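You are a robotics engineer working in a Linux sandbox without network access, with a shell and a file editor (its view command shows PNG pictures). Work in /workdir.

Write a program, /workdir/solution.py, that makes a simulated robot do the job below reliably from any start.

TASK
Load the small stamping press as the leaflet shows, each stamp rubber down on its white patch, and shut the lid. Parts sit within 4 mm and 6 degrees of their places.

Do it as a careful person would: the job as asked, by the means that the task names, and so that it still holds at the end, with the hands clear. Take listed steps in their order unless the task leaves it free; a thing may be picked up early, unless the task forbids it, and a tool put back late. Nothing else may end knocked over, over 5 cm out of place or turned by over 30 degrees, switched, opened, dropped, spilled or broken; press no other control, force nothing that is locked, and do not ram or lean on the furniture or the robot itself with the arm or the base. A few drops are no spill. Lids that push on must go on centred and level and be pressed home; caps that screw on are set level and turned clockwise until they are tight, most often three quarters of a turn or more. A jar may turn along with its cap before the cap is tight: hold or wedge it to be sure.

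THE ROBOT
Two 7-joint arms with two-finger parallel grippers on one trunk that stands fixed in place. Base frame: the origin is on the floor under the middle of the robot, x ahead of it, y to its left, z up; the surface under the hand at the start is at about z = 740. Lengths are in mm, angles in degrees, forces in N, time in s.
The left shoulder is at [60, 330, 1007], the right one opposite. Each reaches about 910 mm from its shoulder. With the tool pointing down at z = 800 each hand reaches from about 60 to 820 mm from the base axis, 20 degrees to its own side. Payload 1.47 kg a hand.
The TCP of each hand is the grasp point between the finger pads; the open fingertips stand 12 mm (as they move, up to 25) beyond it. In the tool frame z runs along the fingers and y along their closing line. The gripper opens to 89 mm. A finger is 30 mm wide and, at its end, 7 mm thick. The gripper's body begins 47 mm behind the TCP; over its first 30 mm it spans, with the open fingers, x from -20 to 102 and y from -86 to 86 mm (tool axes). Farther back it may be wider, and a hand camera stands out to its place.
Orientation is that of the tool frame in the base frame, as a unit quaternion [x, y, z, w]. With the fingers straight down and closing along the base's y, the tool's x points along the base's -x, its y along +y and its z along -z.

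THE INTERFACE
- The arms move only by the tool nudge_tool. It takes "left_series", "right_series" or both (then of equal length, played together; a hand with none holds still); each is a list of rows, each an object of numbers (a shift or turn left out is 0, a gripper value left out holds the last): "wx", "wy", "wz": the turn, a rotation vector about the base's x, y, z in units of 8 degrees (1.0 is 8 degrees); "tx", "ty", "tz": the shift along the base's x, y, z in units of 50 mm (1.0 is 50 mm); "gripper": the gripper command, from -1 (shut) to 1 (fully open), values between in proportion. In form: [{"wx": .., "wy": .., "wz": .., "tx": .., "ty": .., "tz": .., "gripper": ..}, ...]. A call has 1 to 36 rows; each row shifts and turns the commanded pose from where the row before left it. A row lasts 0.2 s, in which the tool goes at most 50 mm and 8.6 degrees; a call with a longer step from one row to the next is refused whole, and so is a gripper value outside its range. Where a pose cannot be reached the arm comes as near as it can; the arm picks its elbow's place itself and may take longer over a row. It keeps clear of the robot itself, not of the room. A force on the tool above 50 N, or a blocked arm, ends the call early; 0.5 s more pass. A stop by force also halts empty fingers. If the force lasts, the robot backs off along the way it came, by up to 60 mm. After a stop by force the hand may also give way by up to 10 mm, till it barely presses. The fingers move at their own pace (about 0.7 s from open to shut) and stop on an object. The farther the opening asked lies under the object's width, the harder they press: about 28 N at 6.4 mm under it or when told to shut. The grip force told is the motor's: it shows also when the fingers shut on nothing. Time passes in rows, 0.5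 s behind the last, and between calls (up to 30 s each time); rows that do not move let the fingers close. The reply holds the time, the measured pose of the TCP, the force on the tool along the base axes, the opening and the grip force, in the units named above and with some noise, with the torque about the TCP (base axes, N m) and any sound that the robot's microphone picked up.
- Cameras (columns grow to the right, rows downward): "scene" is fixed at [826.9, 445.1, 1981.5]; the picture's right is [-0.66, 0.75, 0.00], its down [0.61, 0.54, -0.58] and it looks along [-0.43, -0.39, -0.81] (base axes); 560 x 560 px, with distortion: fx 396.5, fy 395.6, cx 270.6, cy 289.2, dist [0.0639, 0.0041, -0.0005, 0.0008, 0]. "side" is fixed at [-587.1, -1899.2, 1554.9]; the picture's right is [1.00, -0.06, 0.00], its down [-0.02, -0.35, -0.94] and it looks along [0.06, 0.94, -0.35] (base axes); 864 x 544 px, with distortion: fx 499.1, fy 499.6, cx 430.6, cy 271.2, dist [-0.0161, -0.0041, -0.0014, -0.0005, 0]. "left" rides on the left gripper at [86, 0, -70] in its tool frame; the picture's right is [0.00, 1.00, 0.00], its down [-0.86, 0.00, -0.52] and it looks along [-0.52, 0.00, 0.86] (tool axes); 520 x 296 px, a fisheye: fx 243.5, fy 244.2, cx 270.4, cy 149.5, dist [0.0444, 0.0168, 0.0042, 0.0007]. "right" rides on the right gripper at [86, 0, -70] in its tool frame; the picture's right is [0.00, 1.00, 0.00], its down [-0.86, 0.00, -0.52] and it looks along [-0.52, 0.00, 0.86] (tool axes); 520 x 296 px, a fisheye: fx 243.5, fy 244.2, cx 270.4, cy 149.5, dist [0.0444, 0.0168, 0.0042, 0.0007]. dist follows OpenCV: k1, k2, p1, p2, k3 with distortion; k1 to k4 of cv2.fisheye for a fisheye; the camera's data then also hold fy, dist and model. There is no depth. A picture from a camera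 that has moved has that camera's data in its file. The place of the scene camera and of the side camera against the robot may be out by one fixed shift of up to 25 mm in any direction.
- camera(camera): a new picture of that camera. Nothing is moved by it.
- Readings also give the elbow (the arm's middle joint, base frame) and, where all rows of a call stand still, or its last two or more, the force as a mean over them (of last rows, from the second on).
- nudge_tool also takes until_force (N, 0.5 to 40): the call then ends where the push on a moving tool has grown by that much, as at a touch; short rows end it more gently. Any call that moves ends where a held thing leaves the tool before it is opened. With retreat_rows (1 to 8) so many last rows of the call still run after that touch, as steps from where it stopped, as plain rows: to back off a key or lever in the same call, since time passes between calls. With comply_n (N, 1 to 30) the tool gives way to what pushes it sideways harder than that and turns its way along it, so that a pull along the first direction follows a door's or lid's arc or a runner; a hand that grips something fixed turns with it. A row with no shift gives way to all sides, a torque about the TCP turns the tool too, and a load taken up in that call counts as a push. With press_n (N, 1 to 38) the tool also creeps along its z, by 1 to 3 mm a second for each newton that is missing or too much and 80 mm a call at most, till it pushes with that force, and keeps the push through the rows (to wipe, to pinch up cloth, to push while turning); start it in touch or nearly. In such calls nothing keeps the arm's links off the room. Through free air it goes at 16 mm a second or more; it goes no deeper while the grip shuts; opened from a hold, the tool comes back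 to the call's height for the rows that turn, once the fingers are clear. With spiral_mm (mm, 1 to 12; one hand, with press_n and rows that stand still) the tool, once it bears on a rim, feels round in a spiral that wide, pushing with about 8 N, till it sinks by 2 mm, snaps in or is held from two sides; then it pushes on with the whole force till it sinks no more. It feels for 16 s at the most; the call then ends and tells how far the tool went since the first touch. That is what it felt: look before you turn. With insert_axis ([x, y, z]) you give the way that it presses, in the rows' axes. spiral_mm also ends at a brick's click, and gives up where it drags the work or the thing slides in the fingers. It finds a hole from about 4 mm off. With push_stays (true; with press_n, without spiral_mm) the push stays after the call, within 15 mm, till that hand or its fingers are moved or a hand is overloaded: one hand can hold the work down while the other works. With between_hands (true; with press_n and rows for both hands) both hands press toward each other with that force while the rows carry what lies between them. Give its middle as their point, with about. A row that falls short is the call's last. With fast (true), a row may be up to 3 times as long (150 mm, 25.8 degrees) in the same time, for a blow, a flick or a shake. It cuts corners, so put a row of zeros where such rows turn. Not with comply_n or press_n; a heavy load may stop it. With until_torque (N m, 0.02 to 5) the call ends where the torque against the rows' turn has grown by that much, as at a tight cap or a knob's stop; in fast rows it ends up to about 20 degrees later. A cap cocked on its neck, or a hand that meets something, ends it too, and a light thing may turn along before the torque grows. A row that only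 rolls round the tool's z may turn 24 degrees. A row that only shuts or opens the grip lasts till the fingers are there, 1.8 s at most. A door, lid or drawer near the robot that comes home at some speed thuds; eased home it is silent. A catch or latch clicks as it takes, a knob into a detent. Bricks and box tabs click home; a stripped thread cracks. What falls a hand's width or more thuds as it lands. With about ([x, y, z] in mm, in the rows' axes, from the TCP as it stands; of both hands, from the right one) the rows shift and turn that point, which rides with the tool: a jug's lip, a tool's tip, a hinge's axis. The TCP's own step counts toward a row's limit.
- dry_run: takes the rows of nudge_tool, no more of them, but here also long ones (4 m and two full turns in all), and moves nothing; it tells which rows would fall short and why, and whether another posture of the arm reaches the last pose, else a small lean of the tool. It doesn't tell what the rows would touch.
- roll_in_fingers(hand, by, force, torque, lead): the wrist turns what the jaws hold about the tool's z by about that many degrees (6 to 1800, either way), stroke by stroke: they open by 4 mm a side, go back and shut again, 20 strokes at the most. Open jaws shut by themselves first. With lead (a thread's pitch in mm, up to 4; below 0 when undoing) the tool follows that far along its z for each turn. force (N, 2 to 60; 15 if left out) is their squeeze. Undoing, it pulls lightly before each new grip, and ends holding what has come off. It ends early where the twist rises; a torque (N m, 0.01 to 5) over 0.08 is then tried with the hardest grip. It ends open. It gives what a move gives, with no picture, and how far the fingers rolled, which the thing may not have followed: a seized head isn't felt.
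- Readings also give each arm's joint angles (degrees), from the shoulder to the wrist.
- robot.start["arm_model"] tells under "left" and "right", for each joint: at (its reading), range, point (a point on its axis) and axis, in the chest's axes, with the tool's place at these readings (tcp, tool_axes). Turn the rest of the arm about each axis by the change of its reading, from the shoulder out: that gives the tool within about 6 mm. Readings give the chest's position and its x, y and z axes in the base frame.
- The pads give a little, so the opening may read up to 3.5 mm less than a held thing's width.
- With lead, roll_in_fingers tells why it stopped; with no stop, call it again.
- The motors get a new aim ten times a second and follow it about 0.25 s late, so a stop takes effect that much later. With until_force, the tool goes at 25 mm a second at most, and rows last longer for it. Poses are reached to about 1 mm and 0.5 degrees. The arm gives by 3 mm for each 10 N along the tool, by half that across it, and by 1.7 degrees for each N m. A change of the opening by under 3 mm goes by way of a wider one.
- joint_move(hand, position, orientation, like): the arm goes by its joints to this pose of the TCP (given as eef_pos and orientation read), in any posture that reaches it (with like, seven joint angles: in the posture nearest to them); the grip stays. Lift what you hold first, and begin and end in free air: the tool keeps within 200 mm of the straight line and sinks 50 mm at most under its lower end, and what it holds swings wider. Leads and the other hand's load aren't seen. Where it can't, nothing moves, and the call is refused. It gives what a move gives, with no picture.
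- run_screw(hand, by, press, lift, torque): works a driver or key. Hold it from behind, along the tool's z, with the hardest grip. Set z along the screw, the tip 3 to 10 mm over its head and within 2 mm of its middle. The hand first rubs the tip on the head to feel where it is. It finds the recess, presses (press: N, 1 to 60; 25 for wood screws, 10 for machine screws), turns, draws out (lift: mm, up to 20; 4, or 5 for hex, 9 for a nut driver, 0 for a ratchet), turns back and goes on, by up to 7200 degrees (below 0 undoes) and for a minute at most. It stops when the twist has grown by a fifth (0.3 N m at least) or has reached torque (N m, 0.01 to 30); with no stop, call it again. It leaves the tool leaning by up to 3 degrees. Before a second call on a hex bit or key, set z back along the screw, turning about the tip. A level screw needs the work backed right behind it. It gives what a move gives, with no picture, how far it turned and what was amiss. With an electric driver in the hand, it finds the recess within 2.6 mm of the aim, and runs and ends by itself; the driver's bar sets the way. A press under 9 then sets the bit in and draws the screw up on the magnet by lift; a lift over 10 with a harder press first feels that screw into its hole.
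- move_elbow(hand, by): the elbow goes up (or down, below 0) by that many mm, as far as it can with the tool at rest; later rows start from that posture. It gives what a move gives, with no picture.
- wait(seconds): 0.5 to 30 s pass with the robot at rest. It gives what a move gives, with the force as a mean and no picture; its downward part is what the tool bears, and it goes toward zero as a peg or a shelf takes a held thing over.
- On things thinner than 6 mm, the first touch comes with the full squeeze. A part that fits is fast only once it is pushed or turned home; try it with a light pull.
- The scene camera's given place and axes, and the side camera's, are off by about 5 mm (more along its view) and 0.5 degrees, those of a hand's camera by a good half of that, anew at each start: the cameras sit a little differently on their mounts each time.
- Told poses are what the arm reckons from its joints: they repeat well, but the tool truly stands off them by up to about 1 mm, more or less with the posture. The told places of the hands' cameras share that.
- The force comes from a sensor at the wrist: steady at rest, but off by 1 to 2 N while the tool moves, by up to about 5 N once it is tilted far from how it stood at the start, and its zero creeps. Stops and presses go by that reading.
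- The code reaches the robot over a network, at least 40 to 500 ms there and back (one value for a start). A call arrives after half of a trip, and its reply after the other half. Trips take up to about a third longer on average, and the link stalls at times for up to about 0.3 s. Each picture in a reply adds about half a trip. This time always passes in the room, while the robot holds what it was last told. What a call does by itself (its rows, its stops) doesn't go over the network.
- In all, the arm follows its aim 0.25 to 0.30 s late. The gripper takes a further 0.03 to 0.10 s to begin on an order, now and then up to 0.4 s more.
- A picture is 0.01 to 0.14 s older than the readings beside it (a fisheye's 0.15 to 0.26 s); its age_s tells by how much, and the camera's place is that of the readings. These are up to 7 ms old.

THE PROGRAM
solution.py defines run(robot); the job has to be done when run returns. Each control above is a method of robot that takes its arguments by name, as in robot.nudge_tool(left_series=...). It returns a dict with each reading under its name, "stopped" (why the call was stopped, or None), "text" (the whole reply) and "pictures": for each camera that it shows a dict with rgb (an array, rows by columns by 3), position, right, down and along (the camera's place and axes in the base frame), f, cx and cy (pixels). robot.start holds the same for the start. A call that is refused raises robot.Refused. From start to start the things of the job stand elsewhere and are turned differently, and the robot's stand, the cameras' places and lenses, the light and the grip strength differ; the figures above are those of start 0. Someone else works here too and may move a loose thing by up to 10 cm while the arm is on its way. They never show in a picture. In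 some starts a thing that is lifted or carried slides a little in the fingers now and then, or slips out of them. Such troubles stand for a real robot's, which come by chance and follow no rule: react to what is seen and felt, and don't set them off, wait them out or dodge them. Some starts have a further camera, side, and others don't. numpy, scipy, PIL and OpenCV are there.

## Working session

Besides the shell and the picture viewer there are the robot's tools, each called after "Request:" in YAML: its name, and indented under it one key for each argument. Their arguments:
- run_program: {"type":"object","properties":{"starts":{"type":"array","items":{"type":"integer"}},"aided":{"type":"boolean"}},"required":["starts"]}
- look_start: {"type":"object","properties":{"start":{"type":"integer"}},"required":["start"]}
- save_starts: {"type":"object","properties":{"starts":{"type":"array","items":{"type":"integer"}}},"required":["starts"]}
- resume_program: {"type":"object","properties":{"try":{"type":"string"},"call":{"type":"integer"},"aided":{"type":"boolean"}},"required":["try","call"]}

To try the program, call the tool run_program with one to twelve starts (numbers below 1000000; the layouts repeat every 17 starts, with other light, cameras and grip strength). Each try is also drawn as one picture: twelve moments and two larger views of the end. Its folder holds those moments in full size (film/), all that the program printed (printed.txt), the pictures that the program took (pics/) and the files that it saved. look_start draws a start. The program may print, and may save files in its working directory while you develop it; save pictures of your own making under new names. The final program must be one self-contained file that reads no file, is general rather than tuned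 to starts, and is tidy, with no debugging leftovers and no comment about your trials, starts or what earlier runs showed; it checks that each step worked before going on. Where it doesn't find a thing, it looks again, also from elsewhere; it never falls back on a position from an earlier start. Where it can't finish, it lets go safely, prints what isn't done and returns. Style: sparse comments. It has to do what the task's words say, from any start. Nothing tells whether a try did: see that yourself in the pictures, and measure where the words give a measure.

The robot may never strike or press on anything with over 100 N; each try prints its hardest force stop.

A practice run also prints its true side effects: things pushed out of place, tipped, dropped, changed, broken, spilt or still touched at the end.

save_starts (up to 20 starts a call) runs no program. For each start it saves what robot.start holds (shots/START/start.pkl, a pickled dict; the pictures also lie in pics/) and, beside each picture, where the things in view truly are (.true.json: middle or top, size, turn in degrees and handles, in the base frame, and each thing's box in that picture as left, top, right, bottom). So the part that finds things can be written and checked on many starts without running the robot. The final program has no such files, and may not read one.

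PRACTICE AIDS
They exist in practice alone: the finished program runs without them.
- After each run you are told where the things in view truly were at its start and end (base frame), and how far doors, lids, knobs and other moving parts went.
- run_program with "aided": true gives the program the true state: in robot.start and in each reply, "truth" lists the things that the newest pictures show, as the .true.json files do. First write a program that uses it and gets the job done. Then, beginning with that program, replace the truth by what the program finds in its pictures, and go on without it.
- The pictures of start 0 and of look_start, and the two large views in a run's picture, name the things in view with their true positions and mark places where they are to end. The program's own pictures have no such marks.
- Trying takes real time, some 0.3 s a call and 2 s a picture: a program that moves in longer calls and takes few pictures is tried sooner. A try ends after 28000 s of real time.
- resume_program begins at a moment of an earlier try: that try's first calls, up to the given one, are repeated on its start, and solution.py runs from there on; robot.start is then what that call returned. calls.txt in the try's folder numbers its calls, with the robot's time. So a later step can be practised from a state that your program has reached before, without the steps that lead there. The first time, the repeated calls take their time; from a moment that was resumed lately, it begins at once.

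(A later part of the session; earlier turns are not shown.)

```bash
cd /workdir && cat dev/p3c.py
```

```text
# ---------------------------------------------------------------- the magnets and stamps

FLIP = [60, -120, 66]


class Parts:
    def __init__(self, bench, lid):
        self.bench, self.lid = bench, lid
        self.known, self.placed, self.mistaken, self.last_seen = [], bench.placed, [], {}
        for view in bench.overview:
            if view.arm is bench.left:
                self.spot(view, view.onto(view.centre, TABLE), 320)
        self.board = np.median([part.pose.p for part in self.known if part.kind is not MAGNET] or [np.zeros(3)], 0)
        pointed = [part for part in self.known if part.kind in (HEART, BUTTERFLY)]
        if pointed:
            self.last_seen = dict.fromkeys(KINDS, [max(pointed, key=lambda p: p.score).pose])
        for part in self.known:
            part.pose = self.as_before(part.kind, part.pose)
        TRACE("known", bench.left, [(p.kind.name[2:7], round(p.score, 2), *p.pose.p[:2].round().tolist()) for p in self.known])

    # what lies where

    def as_before(self, kind, pose):
        """Of the poses that look the same, the one that keeps a stamp's top side."""
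        return kind.like(pose, min(self.last_seen.get(kind, [pose]), key=lambda seen: seen.gap(pose)[0]))

    def loose(self, *kinds):
        return [part for part in self.known if part not in self.placed.values() and (part.kind in kinds or not kinds)]

    def goal(self, place):
        """A magnet keeps a little off the card, so as not to land on its edge."""
        aside = np.abs(place.pose.R[:, 1]) * 1.6 * (place.kind is MAGNET)
        return self.bench.press @ self.bench.card.toward(CORNERED, 0.5) @ (place.pose + aside)

    def in_well(self, point):
        return (np.abs(self.bench.press.inv @ point)[:2] < FRAME).all()

    def overlap(self, part):
        """How far the part reaches over the card's edge."""
        card = Box(self.bench.press @ self.bench.card + Z * CARD_TOP, (*CARD.half[:2], 20))
        return -card.distance(part.corners()).min()

    def from_lid(self, points):
        return np.min([Column(box.corners()).beside(points) for box in self.bench.lid_boxes(OPEN)], 0)

    def covered(self, part, margin=2.0):
        return not part.on_lid and self.from_lid(part.corners()).min() < margin

    def columns(self, without=None):
        """What the fingers have to keep clear of."""
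        press = self.bench.press
        boxes = [Box(press @ Pose.flat(*(side * (FRAME + WELL) / 2), RIM - 8), (*np.where(side, 8, FRAME), 8))
                 for side in np.r_[np.eye(2), -np.eye(2)]]
        boxes += [self.bench.room["tray"], *(self.bench.lid_boxes(OPEN) if self.bench.lid_angle == OPEN else ())]
        return [Column(thing.corners()) for thing in boxes + self.known if thing and thing is not without]

    def look_alike(self, kind, points):
        """Whether the points meet the leaflet's pictures, the napkins or the lid's teal tab."""
        tab = self.bench.lid_boxes(self.bench.lid_angle)[1] if kind is MAGNET else None
        boxes = self.bench.room["leaflet"], self.bench.room["tray"], tab
        return any(box.distance(points).min() < 2 for box in boxes if box)

    def spot(self, view, near, radius, also=()):
        """Notes the missing parts that the view shows."""
        near = np.r_[near[:2], TABLE + 8]
        for kind in dict.fromkeys([*(place.kind for place in PLACES if place not in self.placed), *also]):
            for score, pose in kind.spot(view, near, radius)[:10]:
                if self.look_alike(kind, np.linspace(pose.p + 4 * Z, view.camera().p, 150)):
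                    continue
                if any(k is kind and np.linalg.norm(pose.p - p) < 12 for k, p in self.mistaken):
                    continue
                rivals = [part for part in self.known if part.pose.gap(pose)[0] < 16]
                if all(score > part.score for part in rivals):
                    self.known = [part for part in self.known if part not in rivals]
                    self.known.append(Part(kind, self.as_before(kind, pose), score))
        for kind in KINDS:
            for part in sorted(self.loose(kind), key=lambda p: -p.score)[6 if kind is MAGNET else 2:]:
                self.known.remove(part)

    def look_around(self, point, turn=180, also=()):
        view = self.bench.look_over(point, turn, 260)
        if view is not None:
            self.spot(view, point, 230, also)
            TRACE("around", view.arm, point[:2], [(p.kind.name[2:7], round(p.score, 2), *p.pose.p[:2].round().tolist()) for p in self.loose() if p.score < 1])

    def close_views(self, part, turn):
        """Two pictures from either side of the part."""
        point, options = part.pose.p, []
        for rank, arm in enumerate(self.bench.arms_for(point)):
            for lean, flip in itertools.product((0, 20, 35), (0, 180)):
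                if not options or min(option[0] for option in options) > 2 * rank + lean / 20:
                    R = outward(arm, point, lean) @ rot(Z, part.pose.yaw + turn + flip) @ DOWN
                    tools = [Pose(point + R @ vec(-22, side, -75), R) for side in (-45, 45)]
                    tools = [tool + Z * max(0, RIM + 14 - (tool @ finger_points(89))[:, 2].min()) for tool in tools]
                    plan = arm.plan(tools, 89)
                    if plan:
                        options.append((plan[0] + 2 * rank + lean / 20, arm, plan[1], tools))
        if not options:
            return None
        _, arm, q, tools = min(options, key=lambda option: option[0])
        arm.travel(tools[0], q)
        first = arm.look()
        arm.follow(tools[1])
        return [first, arm.look()]

    def inspect(self, part):
        """Measures the part and its neighbours from close by; forgets what is not there."""
        for turn in (0, 50, -70):
            views, tray = self.close_views(part, turn), self.bench.room["tray"]
            if views and self.in_well(part.pose.p):
                self.bench.track_press(views[1])
            if views and tray and tray.distance(part.pose.p) < 50:
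                self.bench.room["tray"] = fit_tray(views, [tray.pose])
            found = views and locate(views, part.kind, part.pose, 30)
            TRACE("inspect", views and views[0].arm, part.kind.name, found and (found[0].p, round(found[0].yaw), found[0].R[2], round(found[1], 2)))
            if found:
                break
        if not found or self.look_alike(part.kind, found[0].p) or any(
                other.pose.gap(found[0])[0] < 6 for other in self.placed.values() if other is not part):
            self.known.remove(part)
            return False
        part.blocked = part.blocked if part.pose.gap(found[0])[0] < 5 else ()
        part.pose, part.score = levelled(found[0]), 1.0
        for other in self.loose():
            if other is not part and other.score < 1 and other.pose.gap(part.pose)[0] < 65:
                found = locate(views, other.kind, other.pose, 15)
                if found and found[0].gap(part.pose)[0] > 6:
                    other.pose, other.score = levelled(found[0]), 1.0
                elif other.score < 0.7:
                    self.known.remove(other)
        return True

    def find(self, place):
        """A loose part for that place, freshly measured; of those in the well, the nearest."""
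        def promise(part):
            away = part.pose.gap(self.goal(place))[0] if self.in_well(part.pose.p) else np.inf
            return part.score >= 0.65, not self.covered(part, 20), -away, part.score

        kind, rounds = place.kind, [self.bench.press.p]
        rounds += [vec(x, y, 0) for x, y in ((620, 220), (580, 430), (420, 280), (720, 60), (430, 20))]
        spots, self.mistaken = [*rounds, "lid", vec(740, 380, 0), vec(560, -220, 0), "again", *rounds], []
        for step in range(40):
            if self.loose(*kind.sides):
                part = max(self.loose(*kind.sides), key=promise)
                likely = part.score > 0.65
                if self.inspect(part):
                    return part
                self.mistaken.append((part.kind, part.pose.p))
                if likely:
                    self.look_around(part.pose.p, also=kind.sides)
            elif not spots:
                break
            elif not isinstance(spot := spots.pop(0), str):
                self.look_around(spot, 180 if step % 2 else 110, kind.sides)
            elif spot == "lid":
                self.uncover()
            else:
                self.mistaken = []
        raise Trouble(f"{kind.name} is not to be found")

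    @cached_property
    def bare(self):
        """The edge of the stamps' board hardly shows, so all around the stamps is left out."""
        points = plane((530, 150), (250, 350), 5, TABLE)
        off_board = np.linalg.norm(points - self.board, axis=-1) > 240
        return points[off_board & np.any([plain(view, points) for view in self.bench.overview], 0)]

    def clearings(self, near):
        """Free spots of the bench, the nearest first."""
        room = [Column(box.corners()) for box in self.bench.room.values() if box] + self.columns()
        gaps = [column.beside(self.bare) for column in room] + [self.from_lid(self.bare) - 10]
        spots = self.bare[np.min(gaps, 0) > 50]
        spots = spots[np.argsort(np.linalg.norm((spots - near)[:, :2], axis=1))]
        for _ in range(14):
            if len(spots):
                yield spots[0]
                spots = spots[np.linalg.norm(spots - spots[0], axis=1) > 70]

    # moving one part

    def plan(self, part, goals, grips=None):
        """The handiest way to bring the part to one of the goals, or None. The fingers swing wide as they let go."""
        columns, options, best = self.columns(part), [], (np.inf, None)
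        around = [column for column in columns if not part.on_lid or column.top > part.pose.p[2] + 4]
        for grip in grips or part.grips():
            fingers, take = finger_points(grip.width + 5), part.pose @ grip.tool
            spare = min([9] + [column.distance(take @ fingers) for column in around])
            risk = 15 * part.risk(take @ fingers)
            for goal in goals if spare > -0.5 else ():
                gap, swing = (min([9] + [column.distance(goal @ grip.tool @ points) for column in columns])
                              for points in (fingers, finger_points(grip.width + 14)))
                if gap > 0:
                    cost = (grip.cost + risk + max(0, 5 - spare) / 2 + max(0, 2 - gap) + max(0, 1 - swing)
                            + abs(part.pose.gap(goal)[1]) / 360)
                    opening = grip.width + 5 + np.clip(2 * spare - 3, 0, 0 if part.blocked else 4)
                    options.append((cost, grip, goal, opening))
        for cost, grip, goal, opening in sorted(options, key=lambda option: option[0]):
            if cost > best[0] - 0.3:
                break
            take, put, height = part.pose @ grip.tool, goal @ grip.tool, self.carry_height(part.pose.p, goal.p)
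            for rank, arm in enumerate(self.bench.arms_for(part.pose.p)):
                plan = arm.plan([take + Z * 40, take, *carried(take, put, grip, height), put, put + Z * 45], opening)
                if plan and cost + plan[0] + rank < best[0]:
                    best = cost + plan[0] + rank, Move(arm, plan[1], grip, goal, opening, height)
        return best[1]

    def carry_height(self, start, end):
        """As low as the way allows."""
        tall = [box for box in self.bench.room.values() if box and box.top > LID_TOP + 6]
        for height in (max(783, start[2] + 15, end[2] + 25), 835):
            way = np.linspace(np.r_[start[:2], height], np.r_[end[:2], height], 30)
            if all(d.min() >= min(42, d[0] - 2, d[-1] - 2) for d in (box.distance(way) for box in tall)):
                return height
        return 900

    @staticmethod
    def refit(view, part):
        """The part's pose in one picture, or None if it is not about where it was."""
        pose, share = fit_marks([view], part.pose, part.kind.marks, (4, 4, 0, 0, 0, 4), (5, 3, 2))
        TRACE("refit", view.arm, part.kind.name, share, *part.pose.gap(pose))
        return pose if share > 0.5 else None

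    def pick(self, part, move):
        """Returns the tool's pose at the grip."""
        arm, grip, take = move.arm, move.grip, part.pose @ move.grip.tool
        arm.grip(move.opening)
        arm.travel(take + Z * 40, move.q)
        view = arm.look()
        with_press = self.in_well(part.pose.p) and self.bench.track_press(view)
        pose = self.refit(view, part)
        part.doubted = not part.doubted and (pose is None or part.pose.gap(pose)[0] > 3.5)
        if part.doubted:
            raise Miss(f"{part.kind.name} is no longer there")
        if with_press and pose:
            take = pose @ grip.tool
        arm.follow(take + Z * 20, speed=60)
        arm.trim(take + Z * 20)
        if arm.follow(take + Z * 9, speed=12, guard=2) or arm.touch(-Z * 18, speed=5) is not None:
            floor = arm.pose.p[2] + part.kind.tip_gap - take.p[2]
        else:
            floor = 0.0
        TRACE("down", arm, floor, grip.width, move.opening, grip.cost)
        if floor < 4.5:
            take += Z * min(max(floor, -1.5), floor / 2 + 1)
            arm.follow(take, speed=15)
            if -4.5 < arm.grip(0) - grip.width < 2.5:
                arm.loaded = True
                TRACE("held", arm)
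                return take
            arm.grip(move.opening)
        part.blocked += (take @ finger_points(move.opening),)
        arm.follow(arm.aim + Z * 45, speed=60)
        raise Miss(f"the fingers got no hold of {part.kind.name}")

    def hold_check(self, part, move, stop):
        """A part that is gone may have fallen anywhere on the way."""
        arm = move.arm
        if stop or arm.opening < move.grip.width - 5:
            TRACE("lost", arm, stop)
            last = arm.pose @ move.grip.tool.inv
            self.last_seen[part.kind] = [part.pose.toward(last, share) for share in np.linspace(0, 1, 9)]
            part.pose, arm.loaded = Pose.flat(*last.p[:2], TABLE + 8, last.yaw), arm.opening >= move.grip.width - 5
            arm.let_go()
            raise Miss(f"{part.kind.name} slipped from the fingers")

    def release(self, arm):
        """Lets go from a little higher where the fingers' swing then passes over a neighbour."""
        swung = arm.pose @ finger_points(round(arm.opening) + 18)
        others = [Column(other.corners()) for other in self.placed.values()]
        rise = next((up for up in range(6) if all(other.distance(swung + Z * up) > 0.5 for other in others)), 0)
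        TRACE("release", arm, rise)
        if rise:
            arm.follow(arm.aim + Z * rise, speed=20)
        arm.grip(arm.opening + 5)
        arm.loaded = False
        arm.follow(arm.aim + Z * 12, speed=20)
        arm.follow(arm.aim + Z * 38, speed=100)

    def set_down(self, part, move, put, unsure):
        """Lets the part go where it touches down. Returns False, still holding it, if it touches much too early.
        A magnet is let go just over the grid sheet: it jolts all the sheets if it snaps on while it is held."""
        arm = move.arm
        if arm.follow(put + Z * unsure, speed=15, guard=2) and arm.opening > move.grip.width - 5:
            return False
        if part.kind is MAGNET and self.in_well(put.p):
            arm.trim(put + Z * unsure, 0.3)
        else:
            for force in (1.5, 2.5, 3.5):
                arm.touch(Z * (put.p[2] - 5 - arm.aim.p[2]), speed=3, force=force)
                if arm.pose.p[2] < put.p[2] + 1.2:
                    break
        TRACE("put", arm, arm.pose.p - put.p, arm.force)
        self.hold_check(part, move, None)
        part.pose, part.blocked = Pose(arm.pose.p, put.R) @ move.grip.tool.inv, ()
        self.last_seen[part.kind] = [part.pose]
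        self.release(arm)
        return True

    def shift(self, part, move):
        """Within the well, one picture places both the part and the press, so that its errors cancel."""
        arm, grip, in_press = move.arm, move.grip, self.in_well(move.goal.p)
        relative, brought = self.bench.press.inv @ move.goal, not self.in_well(part.pose.p)
        take, put = self.pick(part, move), move.goal @ grip.tool
        lifted, hover = carried(take, put, grip, move.height)
        self.hold_check(part, move, arm.follow(take + Z * 8, speed=20, guard=15))
        self.hold_check(part, move, arm.follow(lifted, hover, speed=120))
        free = True
        if in_press:
            if brought:
                free = self.bench.track_press(arm.look()) and move.goal.gap(self.bench.press @ relative)[0] < 15
            TRACE("hover", arm, free)
            put = self.bench.press @ relative @ grip.tool
        if free:
            self.hold_check(part, move, arm.follow(put + Z * 20, speed=40))
            arm.trim(put + Z * 20)
            if self.set_down(part, move, put, 6 if in_press else 14):
                part.pose.p[2] = move.goal.p[2] if in_press else part.pose.p[2]
                return
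        self.hold_check(part, move, arm.follow(hover, lifted, speed=120))
        if not self.set_down(part, move, take, 6):
            arm.let_go()
        self.bench.see_press()
        raise Miss(f"the place for {part.kind.name} was not free")

    # moving parts out of awkward places

    def set_aside(self, part, near, suits=lambda moved: True, turns=(0, 90, -90)):
        for spot in self.clearings(near):
            lying = rot(Z, part.pose.yaw) @ rot(X, 90 * np.sign(part.pose.R[2, 1]) * part.on_side)
            goals = [Pose(spot + Z * (6 if part.on_side else 4), rot(Z, turn) @ lying) for turn in turns]
            move = self.plan(part, goals, part.grips(by_the_end=True))
            if move and suits(move.goal):
                self.shift(part, move)
                return True
        return False

    def topple(self, part):
        """Tips a magnet that lies on its side so far that it falls flat when let go."""
        side = np.sign(part.pose.R[2, 1])
        for spot in self.clearings(part.pose.p):
            goals = [Pose(spot + Z * 7.5, rot(Z, yaw) @ rot(X, side * 35)) for yaw in range(0, 360, 45)]
            move = not part.blocked and self.plan(part, goals, [part.grip(90 + 90 * side, 0, -10)])
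            if move:
                self.shift(part, move)
                part.pose = Pose.flat(*part.pose.p[:2], part.pose.p[2] - 3.5, part.pose.yaw)
                return True
        return self.set_aside(part, vec(480, 250, 0))

    def turning(self, part):
        """A move that takes a stamp with the hand leaning one way and lets it go leaning the other way, or None."""
        for spot in itertools.islice(self.clearings(part.pose.p), 3):
            for closing in np.add.outer(part.kind.grips, (0, 180)).flat:
                past_upright = rot(Z, part.pose.yaw + closing + 90) @ rot(Y, FLIP[1]) @ rot(Z, 90 - closing)
                goals = [Pose(spot + Z * FLIP[2], rot(Z, turn) @ past_upright) for turn in (-10, 10, -40, 40)]
                if move := self.plan(part, goals, [part.grip(closing, FLIP[0])]):
                    return move
        return None

    def turn_over(self, part):
        """A stamp that lies rubber up is brought into the open first, as the leaning hand needs room."""
        in_the_open = np.linalg.norm(part.pose.p - self.board) > 220 and not part.blocked
        if not (move := in_the_open and self.turning(part)):
            return self.set_aside(part, vec(480, 250, 0), turns=(50,))
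        self.shift(part, move)
        part.kind, part.pose = part.kind.stamp, Pose.flat(*part.pose.p[:2], TABLE + 4, part.pose.yaw)
        return True

    def drag(self, part):
        """Draws a magnet that cannot be gripped nearer and away from what hems it in."""
        def freedom(shift):
            corners = part.corners() + shift
            gaps = [box.distance(corners).min() for box in self.bench.room.values() if box]
            gaps += [column.beside(corners).min() for column in self.columns(part)]
            return min(60, *gaps) - np.linalg.norm(corners[0] - self.bench.arms_for(corners[0])[0].chain.shoulder) / 2

        shift, press = max((rot(Z, turn) @ X * 35 for turn in range(0, 360, 30)), key=freedom), self.bench.press
        self.bench.slide(press.inv @ part.pose.p, part.corners()[:, 2].max(), press.R.T @ shift)
        part.pose += shift

    def uncover(self):
        """Moves away what lies under the open lid."""
        hidden = [part.pose.p for part in self.loose() if self.covered(part, 30)]
        point = np.mean(hidden or [self.bench.lid_boxes(OPEN)[1].pose.p], 0)
        with suppress(Miss), self.lid.raised(point):
            self.mistaken = []
            self.look_around(point)
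            self.look_around(self.bench.lid_frame(OPEN) @ (0.75 * TAB), 150)
            for _ in range(10):
                hidden = [part for part in self.loose() if self.covered(part, 30)]
                if not hidden:
                    break
                part = max(hidden, key=lambda p: (-len(p.blocked), p.score))
                with suppress(Miss):
                    if self.inspect(part) and self.covered(part, 30) and not self.set_aside(part, part.pose.p):
                        self.known.remove(part)
                        self.mistaken.append((part.kind, part.pose.p))

    # the places

    def stamped(self):
        return any(place.kind is not MAGNET for place in self.placed)

    def sits(self, part, place, within):
        """Measured both from the card and from the press. The card is placed less surely once stamps cover it."""
        goals = [self.bench.press @ card @ place.pose for card in (self.bench.card, CORNERED)]
        distance, turn = np.abs([goal.gap(part.kind.like(part.pose, goal)) for goal in goals]).max(0)
        overlap = self.overlap(part) if part.kind is MAGNET else 0
        TRACE("sits", None, part.kind.name, distance, turn, part.pose.p[2] - place.pose.p[2], overlap)
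        return (distance < within and turn < 1.5 * within and overlap < (2.2 if self.stamped() else 0.1)
                and not part.tilted and abs(part.pose.p[2] - place.pose.p[2]) < 3)

    def check(self, view, part, place, within):
        """Looks from close by unless the one picture leaves room to spare. A lifted magnet takes the grid sheet
        along, so one that sat well is only taken from beside the stamps if it is off by more than a picture's error."""
        if part.kind is MAGNET:
            within = 3.6 + 0.9 * (place in self.placed and self.stamped())
        pose = self.refit(view, part)
        part.pose = pose or part.pose
        if pose and self.sits(part, place, within - 0.6):
            return True
        return self.inspect(part) and self.sits(part, place, within)

    def review(self, within):
        """Strikes off the parts that are out of place. The card is put right first, as long as it is bare."""
        if self.stamped():
            view = self.bench.see_card()
        else:
            view = self.bench.corner_card(2.2 if len(self.placed) == 4 else 1.2)
        for place, part in list(self.placed.items()):
            if not self.check(view, part, place, within):
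                del self.placed[place]

    def fill(self, place):
        """Magnets that lie amiss in the well are taken out, and all is looked over before one is set again.
        The next aim makes up for a part of the miss along the card's edge."""
        shaken, lead = False, 0.0
        for attempt in range(14):
            try:
                if shaken and not any(self.in_well(magnet.pose.p) for magnet in self.loose(MAGNET)):
                    shaken = False
                    self.review(3.4)
                part = self.find(place)
                turns = (0, 180) if place.kind is MAGNET else (0,)
                goals = [self.goal(place) @ Pose.flat(lead, 0, 0, turn) for turn in turns]
                if part.kind is MAGNET and self.in_well(part.pose.p):
                    shaken = True
                    if self.relay(part, goals):
                        continue
                awkward = self.covered(part) or part.on_side or part.upturned or part.tilted or part.blocked
                move = not awkward and self.plan(part, goals)
                if move:
                    self.shift(part, move)
                    view = move.arm.look()
                    self.bench.track_press(view)
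                    if self.check(view, part, place, min(2.7 + 0.15 * attempt, 3.3)):
                        self.placed[place] = part
                        return
                    miss = self.goal(place).inv @ part.pose.p
                    if part.kind is MAGNET and np.linalg.norm(miss) < 5:
                        lead = np.clip(lead - 0.6 * miss[0], -2, 2)
                        TRACE("lead", None, lead)
                elif not self.covered(part) and (self.topple(part) if part.on_side else
                                                 self.turn_over(part) if part.upturned else self.relay(part, goals)):
                    continue
                elif self.covered(part, 30):
                    self.uncover()
                elif part.kind is MAGNET:
                    self.drag(part)
            except Miss:
                TRACE("miss", None, str(sys.exc_info()[1]))
                continue
        raise Trouble(f"{place.kind.name} cannot be brought to its place")

    def relay(self, part, goals):
        """Puts the part where it can be gripped anew, perhaps by the other hand."""
        def suits(pose):
            known, self.known = self.known, [other for other in self.known if other is not part]
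            move, self.known = self.plan(Part(part.kind, pose), goals), known
            return move is not None

        return self.set_aside(part, vec(460, (part.pose.p[1] + goals[0].p[1]) / 2, 0), suits)

    def load(self, places):
        for within in (3.0, 3.2, 3.4, 3.6, 3.7):
            for place in places:
                if place not in self.placed:
                    self.fill(place)
            self.review(within)
            if len(self.placed) == len(places):
                return
        raise Trouble("the parts do not stay in their places")


def run(robot):
    bench = Bench(robot)
    lid = Lid(bench)
    steps = ["opening the lid", "foam pad", "grid sheet", "card", "magnets", "stamps", "shutting the lid"]
    TRACE("start", bench)
    try:
        bench.survey()
        sheets = Sheets(bench)
        lid.turn_to(OPEN)
        steps.pop(0)
        for sheet in (PAD, GRID, CARD):
            sheets.load(sheet)
            steps.pop(0)
        parts = Parts(bench, lid)
        parts.load(PLACES[:4])
        steps.pop(0)
        parts.load(PLACES)
        steps.pop(0)
        lid.turn_to(0.0)
        print("The press is loaded and shut.")
    except (Trouble, robot.Refused) as trouble:
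        print(f"Not done: {', '.join(steps)} ({trouble}).")
    for arm in (bench.left, bench.right):
        with suppress(Trouble, robot.Refused):
            arm.let_go()
```

```bash
cd /workdir && cat dev/p2c.py dev/p2e.py dev/x_flip.py dev/x3.py
```

```text
# ---------------------------------------------------------------- finding the stamps and magnets

def ellipse(x, y, a, b, turn=0.0):
    t = np.arange(0, 360, 10)
    return np.c_[a * cos(t), b * sin(t)] @ rot(Z, turn)[:2, :2].T + (x, y)


def bar(x0, y0, x1, y1, width):
    side = unit((y0 - y1, x1 - x0)) * width / 2
    return np.array([(x0, y0) + side, (x1, y1) + side, (x1, y1) - side, (x0, y0) - side])


def mirrored(*points):
    return np.array(list(points) + [(-x, y) for x, y in reversed(points) if x], float)


def paint(shapes, half, fine):
    """Fills polygons given in mm into a mask laid out like plane((0, 0), half, 1 / fine)."""
    mask = np.zeros([int(2 * h * fine) + 1 for h in half[::-1]], np.uint8)
    for shape in shapes:
        cv2.fillPoly(mask, [np.int32((shape + half) * fine * 16)], 1, shift=4)
    return mask


def contour_edges(mask, half, fine, height, spacing):
    edges = []
    for contour in cv2.findContours(mask, cv2.RETR_LIST, cv2.CHAIN_APPROX_NONE)[0]:
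        points = np.c_[contour[:, 0] / fine - half, np.full(len(contour), height)]
        ahead, behind = np.roll(points, -fine // 2, 0) - points, points - np.roll(points, fine // 2, 0)
        for i in range(0, len(points), int(spacing * fine)):
            if len(points) > 2 * fine and unit(ahead[i]) @ unit(behind[i]) > 0.85:
                along = unit(ahead[i] + behind[i])
                edges.append((points[i], along, np.cross(Z, along)))
    return np.array(edges)


class Kind:
    """A small part. Its frame is in its middle, with its top at z = 4 and its picture upright along y."""
    least_match, least_fit, rolls, tilts, tip_gap = 0.55, 0.55, (0,), (10, 12), 2.0

    def __init__(self, name, shape, grips, symmetry):
        self.name, self.shape, self.grips, self.symmetry = name, np.asarray(shape, float), grips, symmetry
        self.half = (int(np.linalg.norm(self.shape, axis=1).max()) + 5,) * 2
        self.sides = [self]

    def spot(self, view, near, radius, close=False):
        """Matches the part's top in a level cut through `near`. Returns (score, pose) pairs, best first."""
        step = 1.25 if close else 1.75
        n, size = int(self.half[0] / step), int(radius / step)
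        values, seen = view.sample(plane(near, ((n + size) * step,) * 2, step, near[2] + 4), self.features(view))
        values = values.reshape(*seen.shape, -1)
        if not seen.any():
            return []
        values = np.where(seen[..., None], values - values[seen].mean(0), 0).astype(np.float32)
        squares, yaws, scores = (values ** 2).sum(2), np.arange(0, self.symmetry, 7.5), []
        for yaw in yaws:
            turn = cv2.getRotationMatrix2D((8 * self.half[0],) * 2, -yaw, 1 / (8 * step))
            turn[:, 2] += n - 8 * self.half[0]
            weight, *looks = (cv2.warpAffine(layer, turn, (2 * n + 1,) * 2) for layer in self.templates(close))
            weight /= weight.sum()
            mean = cv2.filter2D(values, -1, weight).reshape(values.shape)
            spread = np.maximum(cv2.filter2D(squares, -1, weight) - (mean ** 2).sum(2), 0)[n:-n, n:-n]
            scores.append(np.zeros_like(spread))
            for look in map(np.atleast_3d, looks):
                pattern = look - np.tensordot(weight, look, 2)
                power = np.tensordot(weight, pattern ** 2, 2).sum()
                match = cv2.matchTemplate(values, pattern * weight[..., None], cv2.TM_CCORR)
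                scores[-1] = np.maximum(scores[-1], match / np.sqrt(power * (spread + 0.04 * power)))
        best, which = np.max(scores, 0), np.argmax(scores, 0)
        peaks = (best > self.least_match) & (best == ndimage.maximum_filter(best, int(11 / step) | 1))
        found = [(float(best[r, c]), Pose.flat(*(near + vec(c - size, r - size, 0) * step), yaws[which[r, c]]))
                 for r, c in np.argwhere(peaks) if seen[r + n, c + n]]
        return sorted(found, key=lambda f: -f[0])

    def like(self, pose, other):
        """The pose that looks the same as `pose` and is turned least from `other`."""
        turn = wrap(other.yaw - pose.yaw)
        return pose @ Pose.flat(0, 0, 0, turn - wrap(turn, self.symmetry))

    @staticmethod
    def doubt(views, pose):
        return 0.0


class Stamp(Kind):
    def __init__(self, name, shape, grips, symmetry, colour, ink, white=()):
        super().__init__(f"the {name} stamp", shape, grips, symmetry)
        self.colour = vec(*colour)
        self.body = paint([self.shape], self.half, 8)
        self.ink = paint(ink, self.half, 8) & ~paint(white, self.half, 8)
        self.edges = [contour_edges(mask, self.half[0], 8, 4, 1.5) for mask in (self.body, self.ink)]
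        self.patch = contour_edges(paint([1.06 * self.shape], self.half, 8), self.half[0], 8, -4, 2)
        self.sides.append(Rubber(self))

    @staticmethod
    def features(view):
        return np.dstack([view.logs.mean(2), 1.5 * view.hue])

    @cache
    def templates(self, close):
        """The weights, then the stamp's look on wood, on the green mat and, from close by, in a glare."""
        layers = [cv2.dilate(self.body, cv2.getStructuringElement(cv2.MORPH_ELLIPSE, (25, 25)))]
        for ground, pale in [((150, 120, 90), 0), ((60, 80, 65), 0.3)] + [((150, 120, 90), 0.5)] * close:
            blank = np.where(self.body[..., None], vec(215, 212, 200), ground)
            rgb = np.where(self.ink[..., None], self.colour + pale * (blank - self.colour), blank)
            logs = np.log(cv2.GaussianBlur(rgb, (0, 0), 6.25 if close else 8.75) + 12)
            layers.append(np.dstack([logs.mean(2), 1.5 * (logs[..., ::2] - logs[..., 1:2])]))
        return [layer.astype(np.float32) for layer in layers]

    def marks(self, view, pose, reach):
        white = view.rgb.min(2)
        return [find_edges(view, pose, self.edges[0], white, reach, 8),
                find_edges(view, pose, self.edges[1], -white, reach, 8)]

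    def patch_marks(self, view, pose, reach):
        """Edges that a glare has washed out count less."""
        *found, visible = find_edges(view, pose, self.patch, -view.hue.min(-1), reach, 0.03)
        around, seen = view.sample(pose @ (self.patch[:, 0] + 2 * self.patch[:, 2]), view.rgb.min(2))
        return [(*found, max(len(found[0]), visible - 0.7 * (around[seen] > 240).sum()))]


class Rubber(Kind):
    """A stamp that lies rubber up."""
    least_match, tilts = 0.78, (1, 1)

    def __init__(self, stamp):
        super().__init__(stamp.name, stamp.shape, stamp.grips, stamp.symmetry)
        self.stamp = stamp

    @staticmethod
    def features(view):
        return ramp(view.hue[..., 0], 0.22, 0.5)

    def spot(self, view, near, radius, close=False):
        """A plain red shape tells less than a picture does."""
        return [(0.8 * score, pose) for score, pose in super().spot(view, near, radius, close)]

    @cache
    def templates(self, close):
        weight = cv2.dilate(self.stamp.body, cv2.getStructuringElement(cv2.MORPH_ELLIPSE, (65, 65)))
        return weight.astype(np.float32), cv2.GaussianBlur(self.stamp.body.astype(np.float32), (0, 0), 8)

    def marks(self, view, pose, reach):
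        return [find_edges(view, pose, self.stamp.edges[0], self.features(view), reach, 0.1)]


class Magnet(Kind):
    least_match, rolls, tilts, tip_gap = 0.5, (0, 90, -90), (1, 12), 3.0

    @staticmethod
    def features(view):
        red, _, blue = np.moveaxis(view.rgb * view.arm.gain, 2, 0)
        return (np.maximum(blue - red, 0) / 60).astype(np.float32)

    def spot(self, view, near, radius, close=False):
        """A faint match, as at the edge of the green mat, counts less."""
        face, teal_face = plane((0, 0), (14, 2), 2, 4), self.features(view)
        found = [(score * float(ramp(view.sample(pose @ face, teal_face)[0].mean(), 0, 0.5)), pose)
                 for score, pose in super().spot(view, near, radius, close)]
        return sorted((f for f in found if f[0] > self.least_match), key=lambda f: -f[0])

    @cache
    def templates(self, close):
        body = paint([self.shape * (1, 0.75)], self.half, 8)
        weight = cv2.dilate(body, cv2.getStructuringElement(cv2.MORPH_ELLIPSE, (81, 81)))
        return weight.astype(np.float32), cv2.GaussianBlur(body.astype(np.float32), (0, 0), 12)

    def marks(self, view, pose, reach):
        """Only the teal face that points up shows clearly."""
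        side = np.sign(pose.R[2, 1])
        edges = (outline((19.7, 5.75, 4), Z * 100, 1.5) if abs(pose.R[2, 1]) < 0.7
                 else outline((19.7, 6, 2.3), Y * side * 100, 1.5, Z * 1.5))
        return [find_edges(view, pose, edges, self.features(view), reach, 0.1)]

    @staticmethod
    def doubt(views, pose):
        """How far the upright faces of a magnet on its side differ from teal top and bare metal underside."""
        total = 0.0
        for view in views:
            sight = unit(view.camera().p - pose.p) @ pose.R[:, 2]
            if abs(pose.R[2, 1]) > 0.7 and abs(sight) > 0.15:
                hue, _ = view.sample(pose @ plane((0, 0), (16, 2), 2, 4 * np.sign(sight)), view.hue)
                total += np.sign(sight) * (ramp(hue[..., 0], -0.3, 0.0).mean() - 0.5) * 0.2
        return total


def heart_shape():
    t = np.arange(0, 360, 6)
    return 0.69 * np.c_[16 * sin(t) ** 3, 13 * cos(t) - 5 * cos(2 * t) - 2 * cos(3 * t) - cos(4 * t)] + (0, 1.7)


def star_shape(*radii):
    t = 90 + np.arange(0, 360, 72 // len(radii))
    return np.c_[cos(t), sin(t)] * np.tile(radii, 5)[:, None]


def thank_you():
    stems = [(-27.2, -4.7, 3), (-22.5, -4.7, 4.7), (-18.6, -4.7, 1.4), (-15.8, -4.4, -1.6), (-12.2, -4.7, 1.2),
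             (-8.4, -4.7, 1.9), (-4.5, -4.7, 1.4), (-0.8, -4.7, 4.7), (16.7, -3.6, 0.8), (20.3, -3.6, 0.8),
             (23.7, -4.2, 1.9), (27.7, -4.7, 1.9)]
    strokes = [(-28.5, 1.4, -25, 1.4, 0.9), (-22, 1, -19, 1.4, 1), (-16, 1.3, -12.5, 1.5, 0.9),
               (-16, -1.4, -12, -1.1, 0.8), (-16, -4.4, -12, -4.2, 0.8), (-8, 1, -5, 1.4, 1), (0, -1.6, 3.5, 1.7, 0.9),
               (1.2, -1.2, 4, -4.7, 1.7), (9.6, 1.9, 12.3, -4.2, 1.7), (14.6, 1.9, 11, -6.8, 0.9),
               (17, 1.5, 20, 1.5, 0.9), (17, -4.3, 20, -4.3, 0.9), (24, -4.3, 27, -3.8, 1)]
    return [bar(x, low, x, high, 1.8) for x, low, high in stems] + [bar(*s) for s in strokes]


STAR = Stamp("star", star_shape(16), range(18, 180, 36), 72, (110, 55, 140), [star_shape(14.1, 6.3)])
BUTTERFLY = Stamp("butterfly", mirrored((16.9, 13), (17, 2), (11, -13)), (90,), 360, (55, 90, 165),
                  [ellipse(s * x, y, r, r) for s in (-1, 1) for x, y, r in ((7.4, 4.6, 6.8), (5.6, -4.9, 5.1))])
DAISY = Stamp("daisy", ellipse(0, 0, 20, 20), range(0, 180, 30), 45, (195, 120, 35),
              [ellipse(11.7 * cos(t), 11.7 * sin(t), 6.3, 4.2, t) for t in range(0, 360, 45)] + [ellipse(0, 0, 9, 9)],
              [np.r_[ellipse(0, 0, 5.6, 5.6)[[*range(36), 0]], ellipse(0, 0, 4.1, 4.1)[[*range(36), 0]]]])
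GREETING = Stamp("greeting", mirrored((33, 9), (33, -9)), (90,), 360, (35, 35, 35), thank_you())
GREETING.tilts = 2.5, 12
LEAF = Stamp("leaf", mirrored((0, 20), (7, 12), (10, 0), (7, -12), (0, -20)), (14, 166), 180, (55, 115, 55),
             [ellipse(0, 0, 7.5, 17.4)], [bar(0, -18, 0, 18, 1), bar(-8, 0, 8, 0, 0.8)])
HEART = Stamp("heart", mirrored((8, 12.5), (13, 6.3), (10.7, -2.8), (0, -12.5)), (90,), 360, (185, 45, 75),
              [heart_shape()])
MAGNET = Magnet("a magnet", mirrored((20, 6), (20, -6)), (90, 0), 180)


def crossing(views, points):
    """Where the lines of sight to the points come nearest each other, and how near."""
    eyes = [view.camera().p for view in views]
    across = [np.eye(3) - np.outer(d, d) for d in (unit(point - eye) for point, eye in zip(points, eyes))]
    middle = np.linalg.solve(sum(across), sum(a @ eye for a, eye in zip(across, eyes)))
    return middle, 2 * np.linalg.norm(across[0] @ (middle - eyes[0]))


def locate(views, kind, guess, radius):
    """The part's full pose from two close views, or None."""
    pairs = []
    for (s, a), (t, b) in itertools.product(*(kind.spot(view, guess.p, radius, True)[:4] for view in views)):
        top, gap = crossing(views, [a.p + 4 * Z, b.p + 4 * Z])
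        if gap < 7 and TABLE - 6 < top[2] < TABLE + 40 and abs(wrap(a.yaw - b.yaw, min(kind.symmetry, 180))) < 25:
            pairs.append((s + t - np.linalg.norm(top - guess.p) / 100, Pose(top - 4 * Z, (a if s > t else b).R)))
    for _, pose in sorted(pairs, key=lambda f: -f[0])[:3]:
        starts = [pose @ Pose(np.zeros(3), rot(Z, turn)) for turn in ((0, 180) if kind is GREETING else (0,))]
        starts += [pose @ Pose(vec(0, np.sign(roll) * 1.5, -2), rot(X, roll)) for roll in kind.rolls if roll]
        fits = [fit_marks(views, start, kind.marks, (5, 5, 6, *kind.tilts, 10), (8, 4, 2, 2)) for start in starts]
        pose, share = max(fits, key=lambda f: f[1] - kind.doubt(views, f[0]))
        if share > kind.least_fit:
            return kind.like(pose, guess), share
    return None


# ---------------------------------------------------------------- where the small parts go and how they are held

CARD_TOP, CORNERED = 750.3, Pose.flat(*(CARD.half[:2] - WELL))
HINGE, LID_TOP, OPEN, RAISED = vec(96, 0, 759), 766.0, 178.0, 45.0
TAB, TAB_HALF = vec(-194, 0, 2.8), (7, 24, 4)


@dataclass(eq=False)
class Place:
    """Where a part belongs, measured from the middle of the card."""
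    kind: Kind
    pose: Pose


PLACES = [Place(kind, Pose.flat(x, y, CARD_TOP + (3 if kind is MAGNET else 4), yaw)) for kind, x, y, yaw in (
    (MAGNET, -26, 87, 0), (MAGNET, 29, 87, 0), (MAGNET, 63, 45, 90), (MAGNET, 63, -45, 90),
    (STAR, 31.3, 3.7, 0), (BUTTERFLY, 29.4, 55.3, -15), (DAISY, -21.8, 42.4, 0),
    (GREETING, 2.2, -58.3, 0), (LEAF, -35.2, -15.9, 20), (HEART, -0.9, -16.3, 0))]
KINDS = list(dict.fromkeys(place.kind for place in PLACES))


class Column:
    """The room in and under a convex body."""

    def __init__(self, corners):
        self.sides, self.top = ConvexHull(corners[:, :2]).equations, corners[:, 2].max()

    def beside(self, points):
        return (points[..., :2] @ self.sides[:, :2].T + self.sides[:, 2]).max(-1)

    def distance(self, points):
        return np.maximum(self.beside(points), points[..., 2] - self.top).min()


@cache
def finger_points(opening):
    rings = [(x, y * thick, up) for up, thick in ((0, 7), (5, 7), (11, 13), (18, 13), (30, 16))
             for x in range(-15, 16, 3) for y in (0, 0.5, 1)]
    return np.array([(x, s * (opening / 2 + y), tip_reach(opening) - up) for x, y, up in rings for s in (-1, 1)])


def lowest_corner(R, opening):
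    """The point between the fingertips' lowest corners, in the tool frame."""
    return np.r_[-np.sign(R[2, :2].round(1)) * (15, opening / 2 + 7), tip_reach(opening)]


@dataclass
class Grip:
    tool: Pose
    width: float
    cost: float


@dataclass(eq=False)
class Part:
    kind: Kind
    pose: Pose
    score: float = 1.0
    blocked: tuple = ()
    doubted: bool = False

    @property
    def on_side(self):
        return abs(self.pose.R[2, 1]) > 0.7

    @property
    def upturned(self):
        return isinstance(self.kind, Rubber)

    @property
    def on_lid(self):
        return self.pose.p[2] > RIM + 2

    @property
    def tilted(self):
        return np.abs(self.pose.R[2]).max() < cos(3)

    def corners(self, pose=None):
        return (pose or self.pose) @ np.array([(*xy, z) for xy in self.kind.shape for z in (-4, 4)])

    def grip(self, closing, lean=0.0, offset=0.0):
        """The fingers close along that direction, lean about it and end a little above the part's foot."""
        resting = Pose(np.zeros(3), rot(X, 90 * np.sign(self.pose.R[2, 1]) * self.on_side))
        corners, level = self.corners(resting), rot(Z, closing - 90)
        R, span = level @ rot(Y, lean) @ DOWN, corners @ level[:, 1]
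        corner = lowest_corner(R, np.ptp(span))
        p = level @ vec(offset, (span.max() + span.min()) / 2, 0) - R @ (corner * (min(1, abs(lean) / 35), 1, 1))
        p[2] = corners[:, 2].min() + self.kind.tip_gap - R[2] @ corner
        usual = closing % 180 in ((90,) if self.kind is MAGNET else self.kind.grips)
        cost = abs(lean) / 12 + abs(offset) / 9 + (0 if usual else 2)
        return Grip(resting.inv @ Pose(p, R), round(np.ptp(span)), cost)

    def grips(self, by_the_end=False):
        def ways(closing):
            length = np.ptp(self.corners(Pose.flat(0, 0, 0, -closing))[:, 1])
            others = [(0, 9), (15, 0), (30, 0), (42, 0)]
            if by_the_end:
                others += [(0, length / 2 + 8), (0, length / 4 + 9), (30, length / 2 - 5), (30, 5 - length / 2)]
            return [(0, 0)] + [(s * lean, s * offset) for lean, offset in others for s in (-1, 1)]

        closings = {*self.kind.grips, 0} if by_the_end else self.kind.grips
        return [self.grip(closing + turn, *way) for closing in closings for turn in (0, 180) for way in ways(closing)]

    def risk(self, fingers):
        """How likely fingers at those points are stopped by an unseen straight step that stopped the earlier ones."""
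        def stopped(points):
            low = points[points[:, 2] < self.corners()[:, 2].min() + 9]
            beyond = (low @ sides).max(0, initial=-np.inf) - (self.corners() @ sides).max(0)
            return ramp(beyond - np.arange(0, 18, 1.5)[:, None], -1.5, 1)

        if not self.blocked:
            return 0.0
        sides = np.array([rot(Z, turn) @ X for turn in range(0, 360, 10)]).T
        weight = np.prod([stopped(points) + 0.003 for points in self.blocked], 0)
        return (weight * stopped(fingers)).sum() / weight.sum()


@dataclass
class Move:
    arm: Arm
    q: np.ndarray
    grip: Grip
    goal: Pose
    opening: float
    height: float


def carried(take, put, grip, height):
    """Tool poses for a carry with the part's middle at that height."""
    return [tool + Z * (height - (tool @ grip.tool.inv).p[2]) for tool in (take, put)]


def levelled(pose):
    """Takes a slight tilt for an error of measurement."""
    up = pose.R[:, np.abs(pose.R[2]).argmax()]
    axis = np.cross(up * np.sign(up[2]), Z)
    return pose if np.linalg.norm(axis) > sin(7) else Pose(pose.p, rot(axis, np.degrees(1)) @ pose.R)


def plain(view, points):
    """Where a level grid of 5 mm shows nothing but bare table, mat or board for 45 mm around."""
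    looks = cv2.GaussianBlur(np.dstack([view.hue, 0.3 * view.logs.mean(2)]), (0, 0), 1.5)
    values, seen = view.sample(points, looks)
    disc = cv2.getStructuringElement(cv2.MORPH_ELLIPSE, (19, 19))
    even = (cv2.morphologyEx(values, cv2.MORPH_GRADIENT, disc) < 0.14).all(-1)
    return even & (cv2.erode(np.uint8(seen), disc) > 0) & (view.sample(points, grey(view))[0] < 0.5)

import time
WAYS=[[63,-110,31],[-42,110,37],[63,-115,42]]
def _run(robot):
    b=Bench(robot); TRACE('start',b); b.survey(); b.card=CORNERED; P=Parts(b,Lid(b))
    rng=np.random.default_rng(int(abs(b.left.chain.at).sum()*10+b.press.p[0]*100)); res=[]
    def true(kind):
        t=[t for t in robot.camera(camera='scene')['truth'] if kind.name.split()[1]+' rubber' in t['name']]
        return t[0] if t else None
    for k in rng.permutation(6)[:NK]:
        place=PLACES[4+k]; kind=place.kind; n=0
        for _ in range(3*NF):
            try:
                part=P.find(place); t=true(kind)
                say('  FOUND',kind.name,part.upturned,part.pose.p,round(part.pose.yaw),'true',t and (t['centre'],t['yaw'],t['tilt']))
                if n==NF: break
                FLIP[:]=WAYS[w:=rng.integers(len(WAYS))]; before=t and t['tilt']; was=part.upturned
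                if not was: part.kind.stamp=kind.sides[1]
                k0=part.kind; t0=time.time(); P.turn_over(part)
                if part.kind is not k0:
                    n+=1; t=true(kind); res.append(f"{kind.name[4:6]}{w}:{before}>{t and t['tilt']}"); say('  FLIP',res[-1],t and np.round(t['centre']-part.pose.p))
                else: say('  ASIDE',round(time.time()-t0))
            except Miss as e: say('  MISS',e)
            except Trouble as e: say('  TROUBLE',e); res.append('T'); b.left.let_go(); b.right.let_go(); break
    print(*res); robot.start['truth']=None
NK,NF=2,4


import pickle, traceback, sys
OUT=open('trace.txt','w')
def say(*a): print(*a,file=OUT,flush=True)
LOG=[]; WATCH=['']; B=[None]; SEEN={}; EV=[]
_look=Arm.look
def look(self):
    v=_look(self); b=B[0]
    LOG.append(dict(tag=traceback.extract_stack(limit=3)[1].name,t=self.state['t'],side=self.side,pic=self.state['pictures'][self.side],tool=(v.tool.p,v.tool.R),opening=v.opening,truth=self.state.get('truth'),extra=(self.mount.copy(),self.gain.copy()),press=b.press and (b.press.p,b.press.R),card=b.card and (b.card.p,b.card.R)))
    return v
Arm.look=look
_call=Arm._call
def call(self,control,**a):
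    try: r=_call(self,control,**a)
    except self.robot.Refused as e:
        say('REFUSED',control,str(e)[:150]); raise
    for w in ('heard','leant'):
        for l in r['text'].split('\n'):
            if w in l: say(f"{self.state['t']:.0f} NOTE",control,l[:100])
    if r['stopped'] and 'until_force' not in a: say(f"{self.state['t']:.0f} STOP",control,r['stopped'][:120])
    return r
Arm._call=call
np.set_printoptions(suppress=True,precision=1,linewidth=200)
def fmt(x):
    if isinstance(x,(float,np.floating)): return f'{x:.2f}' if abs(x)<1 else f'{x:.1f}'
    if isinstance(x,str): return x[:50]
    if isinstance(x,tuple): return ' '.join(fmt(y) for y in x)
    return str(x)
def TRACE(tag,arm,*a):
    if tag=='start': B[0]=arm; return
    st=B[0].left.state; out=''
    if arm: out=f" {arm.side[0]} o{arm.opening}"
    if tag in ('pinch','out','hover','side','floor','ladder','card','slide','held','put','lost','sits','swing') and st.get('truth'):
        pr=[t for t in st['truth'] if 'stamping press' in t['name']]
        P=Pose.flat(*pr[0]['centre'][:2],0,pr[0]['yaw'])@Pose.flat(-3.5,0) if pr else B[0].press
        for t in st['truth']:
            if 'size' not in t: continue
            key=(t['name'],tuple(t['centre']))
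            if key not in SEEN and len(SEEN) and 'board' not in t['name']:
                if tag in('held','hover','out','pinch','put') and arm and 'press' not in t['name']: out+=f" |{t['name'][:6]} hand{arm.pose.inv@vec(*t['centre'])} y{wrap(t['yaw']-arm.pose.yaw,180):.0f} t{t['tilt']}"
                else: out+=f" |{t['name'][:6]} {P.inv@vec(*t['centre'])} y{wrap(t['yaw']-P.yaw):.0f} t{t['tilt']}"
        for t in st['truth']: SEEN[(t['name'],tuple(t['centre']))]=1
    if tag in ('miss','lost','slid'): EV.append(f"{st['t']:.0f}{tag}")
    say(f"{st['t']:.0f} {tag}",*[fmt(x) for x in a],out)
_run=run
def judge(robot):
    T={}
    for e in LOG[-1:]+[dict(truth=robot.camera(camera='scene').get('truth'))]:
        T={}
        for t in e['truth'] or []: 'size' in t and T.setdefault((t['name'],tuple(t['centre'])),t)
        lid=[t['now'] for t in e['truth'] or [] if 'now' in t]
    T=list(T.values()); pr=[t for t in T if 'stamping press' in t['name']]
    if not pr: return ''
    P=Pose.flat(*pr[0]['centre'][:2],0,B[0].press.yaw)@Pose.flat(-3.5,0); out=[]
    for n,goal,sym,tl in [('foam',Pose.flat(0,0,746),180,None),('grid',Pose.flat(0,0,749),180,0),('lilac',CORNERED+Z*750,360,0)]+[('teal' if pl.kind is MAGNET else pl.kind.name.split()[1],CORNERED@pl.pose@Pose.flat(0,1.53*(pl.kind is STAR),0,180),180 if pl.kind is MAGNET else 360,0 if pl.kind is MAGNET else 180) for pl in PLACES]:
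        g=P@goal; c=[t for t in T if n in t['name']]
        if not c: out.append(n[:2]+'?'); continue
        t=min(c,key=lambda t:np.linalg.norm(g.p-t['centre'])); d=np.linalg.norm(g.p-t['centre']); a=wrap(t['yaw']-g.yaw,sym)
        out.append(f"{n[:2]}{d:.1f}"+(f"/y{a:.0f}" if abs(a)>2 else '')+(f"/t{t['tilt']}" if tl is not None and abs(t['tilt']-tl)>1 else ''))
    return ' '.join(out)+f' lid{lid}'
def run(robot):
    try: _run(robot)
    finally:
        pickle.dump(dict(log=LOG,truth=robot.start.get('truth') or []),open('log.pkl','wb'))
        b=B[0]; r=judge(robot) if robot.start.get('truth') and b.press else ''
        print(r,' '.join(EV[:12])); say('END',r)
```

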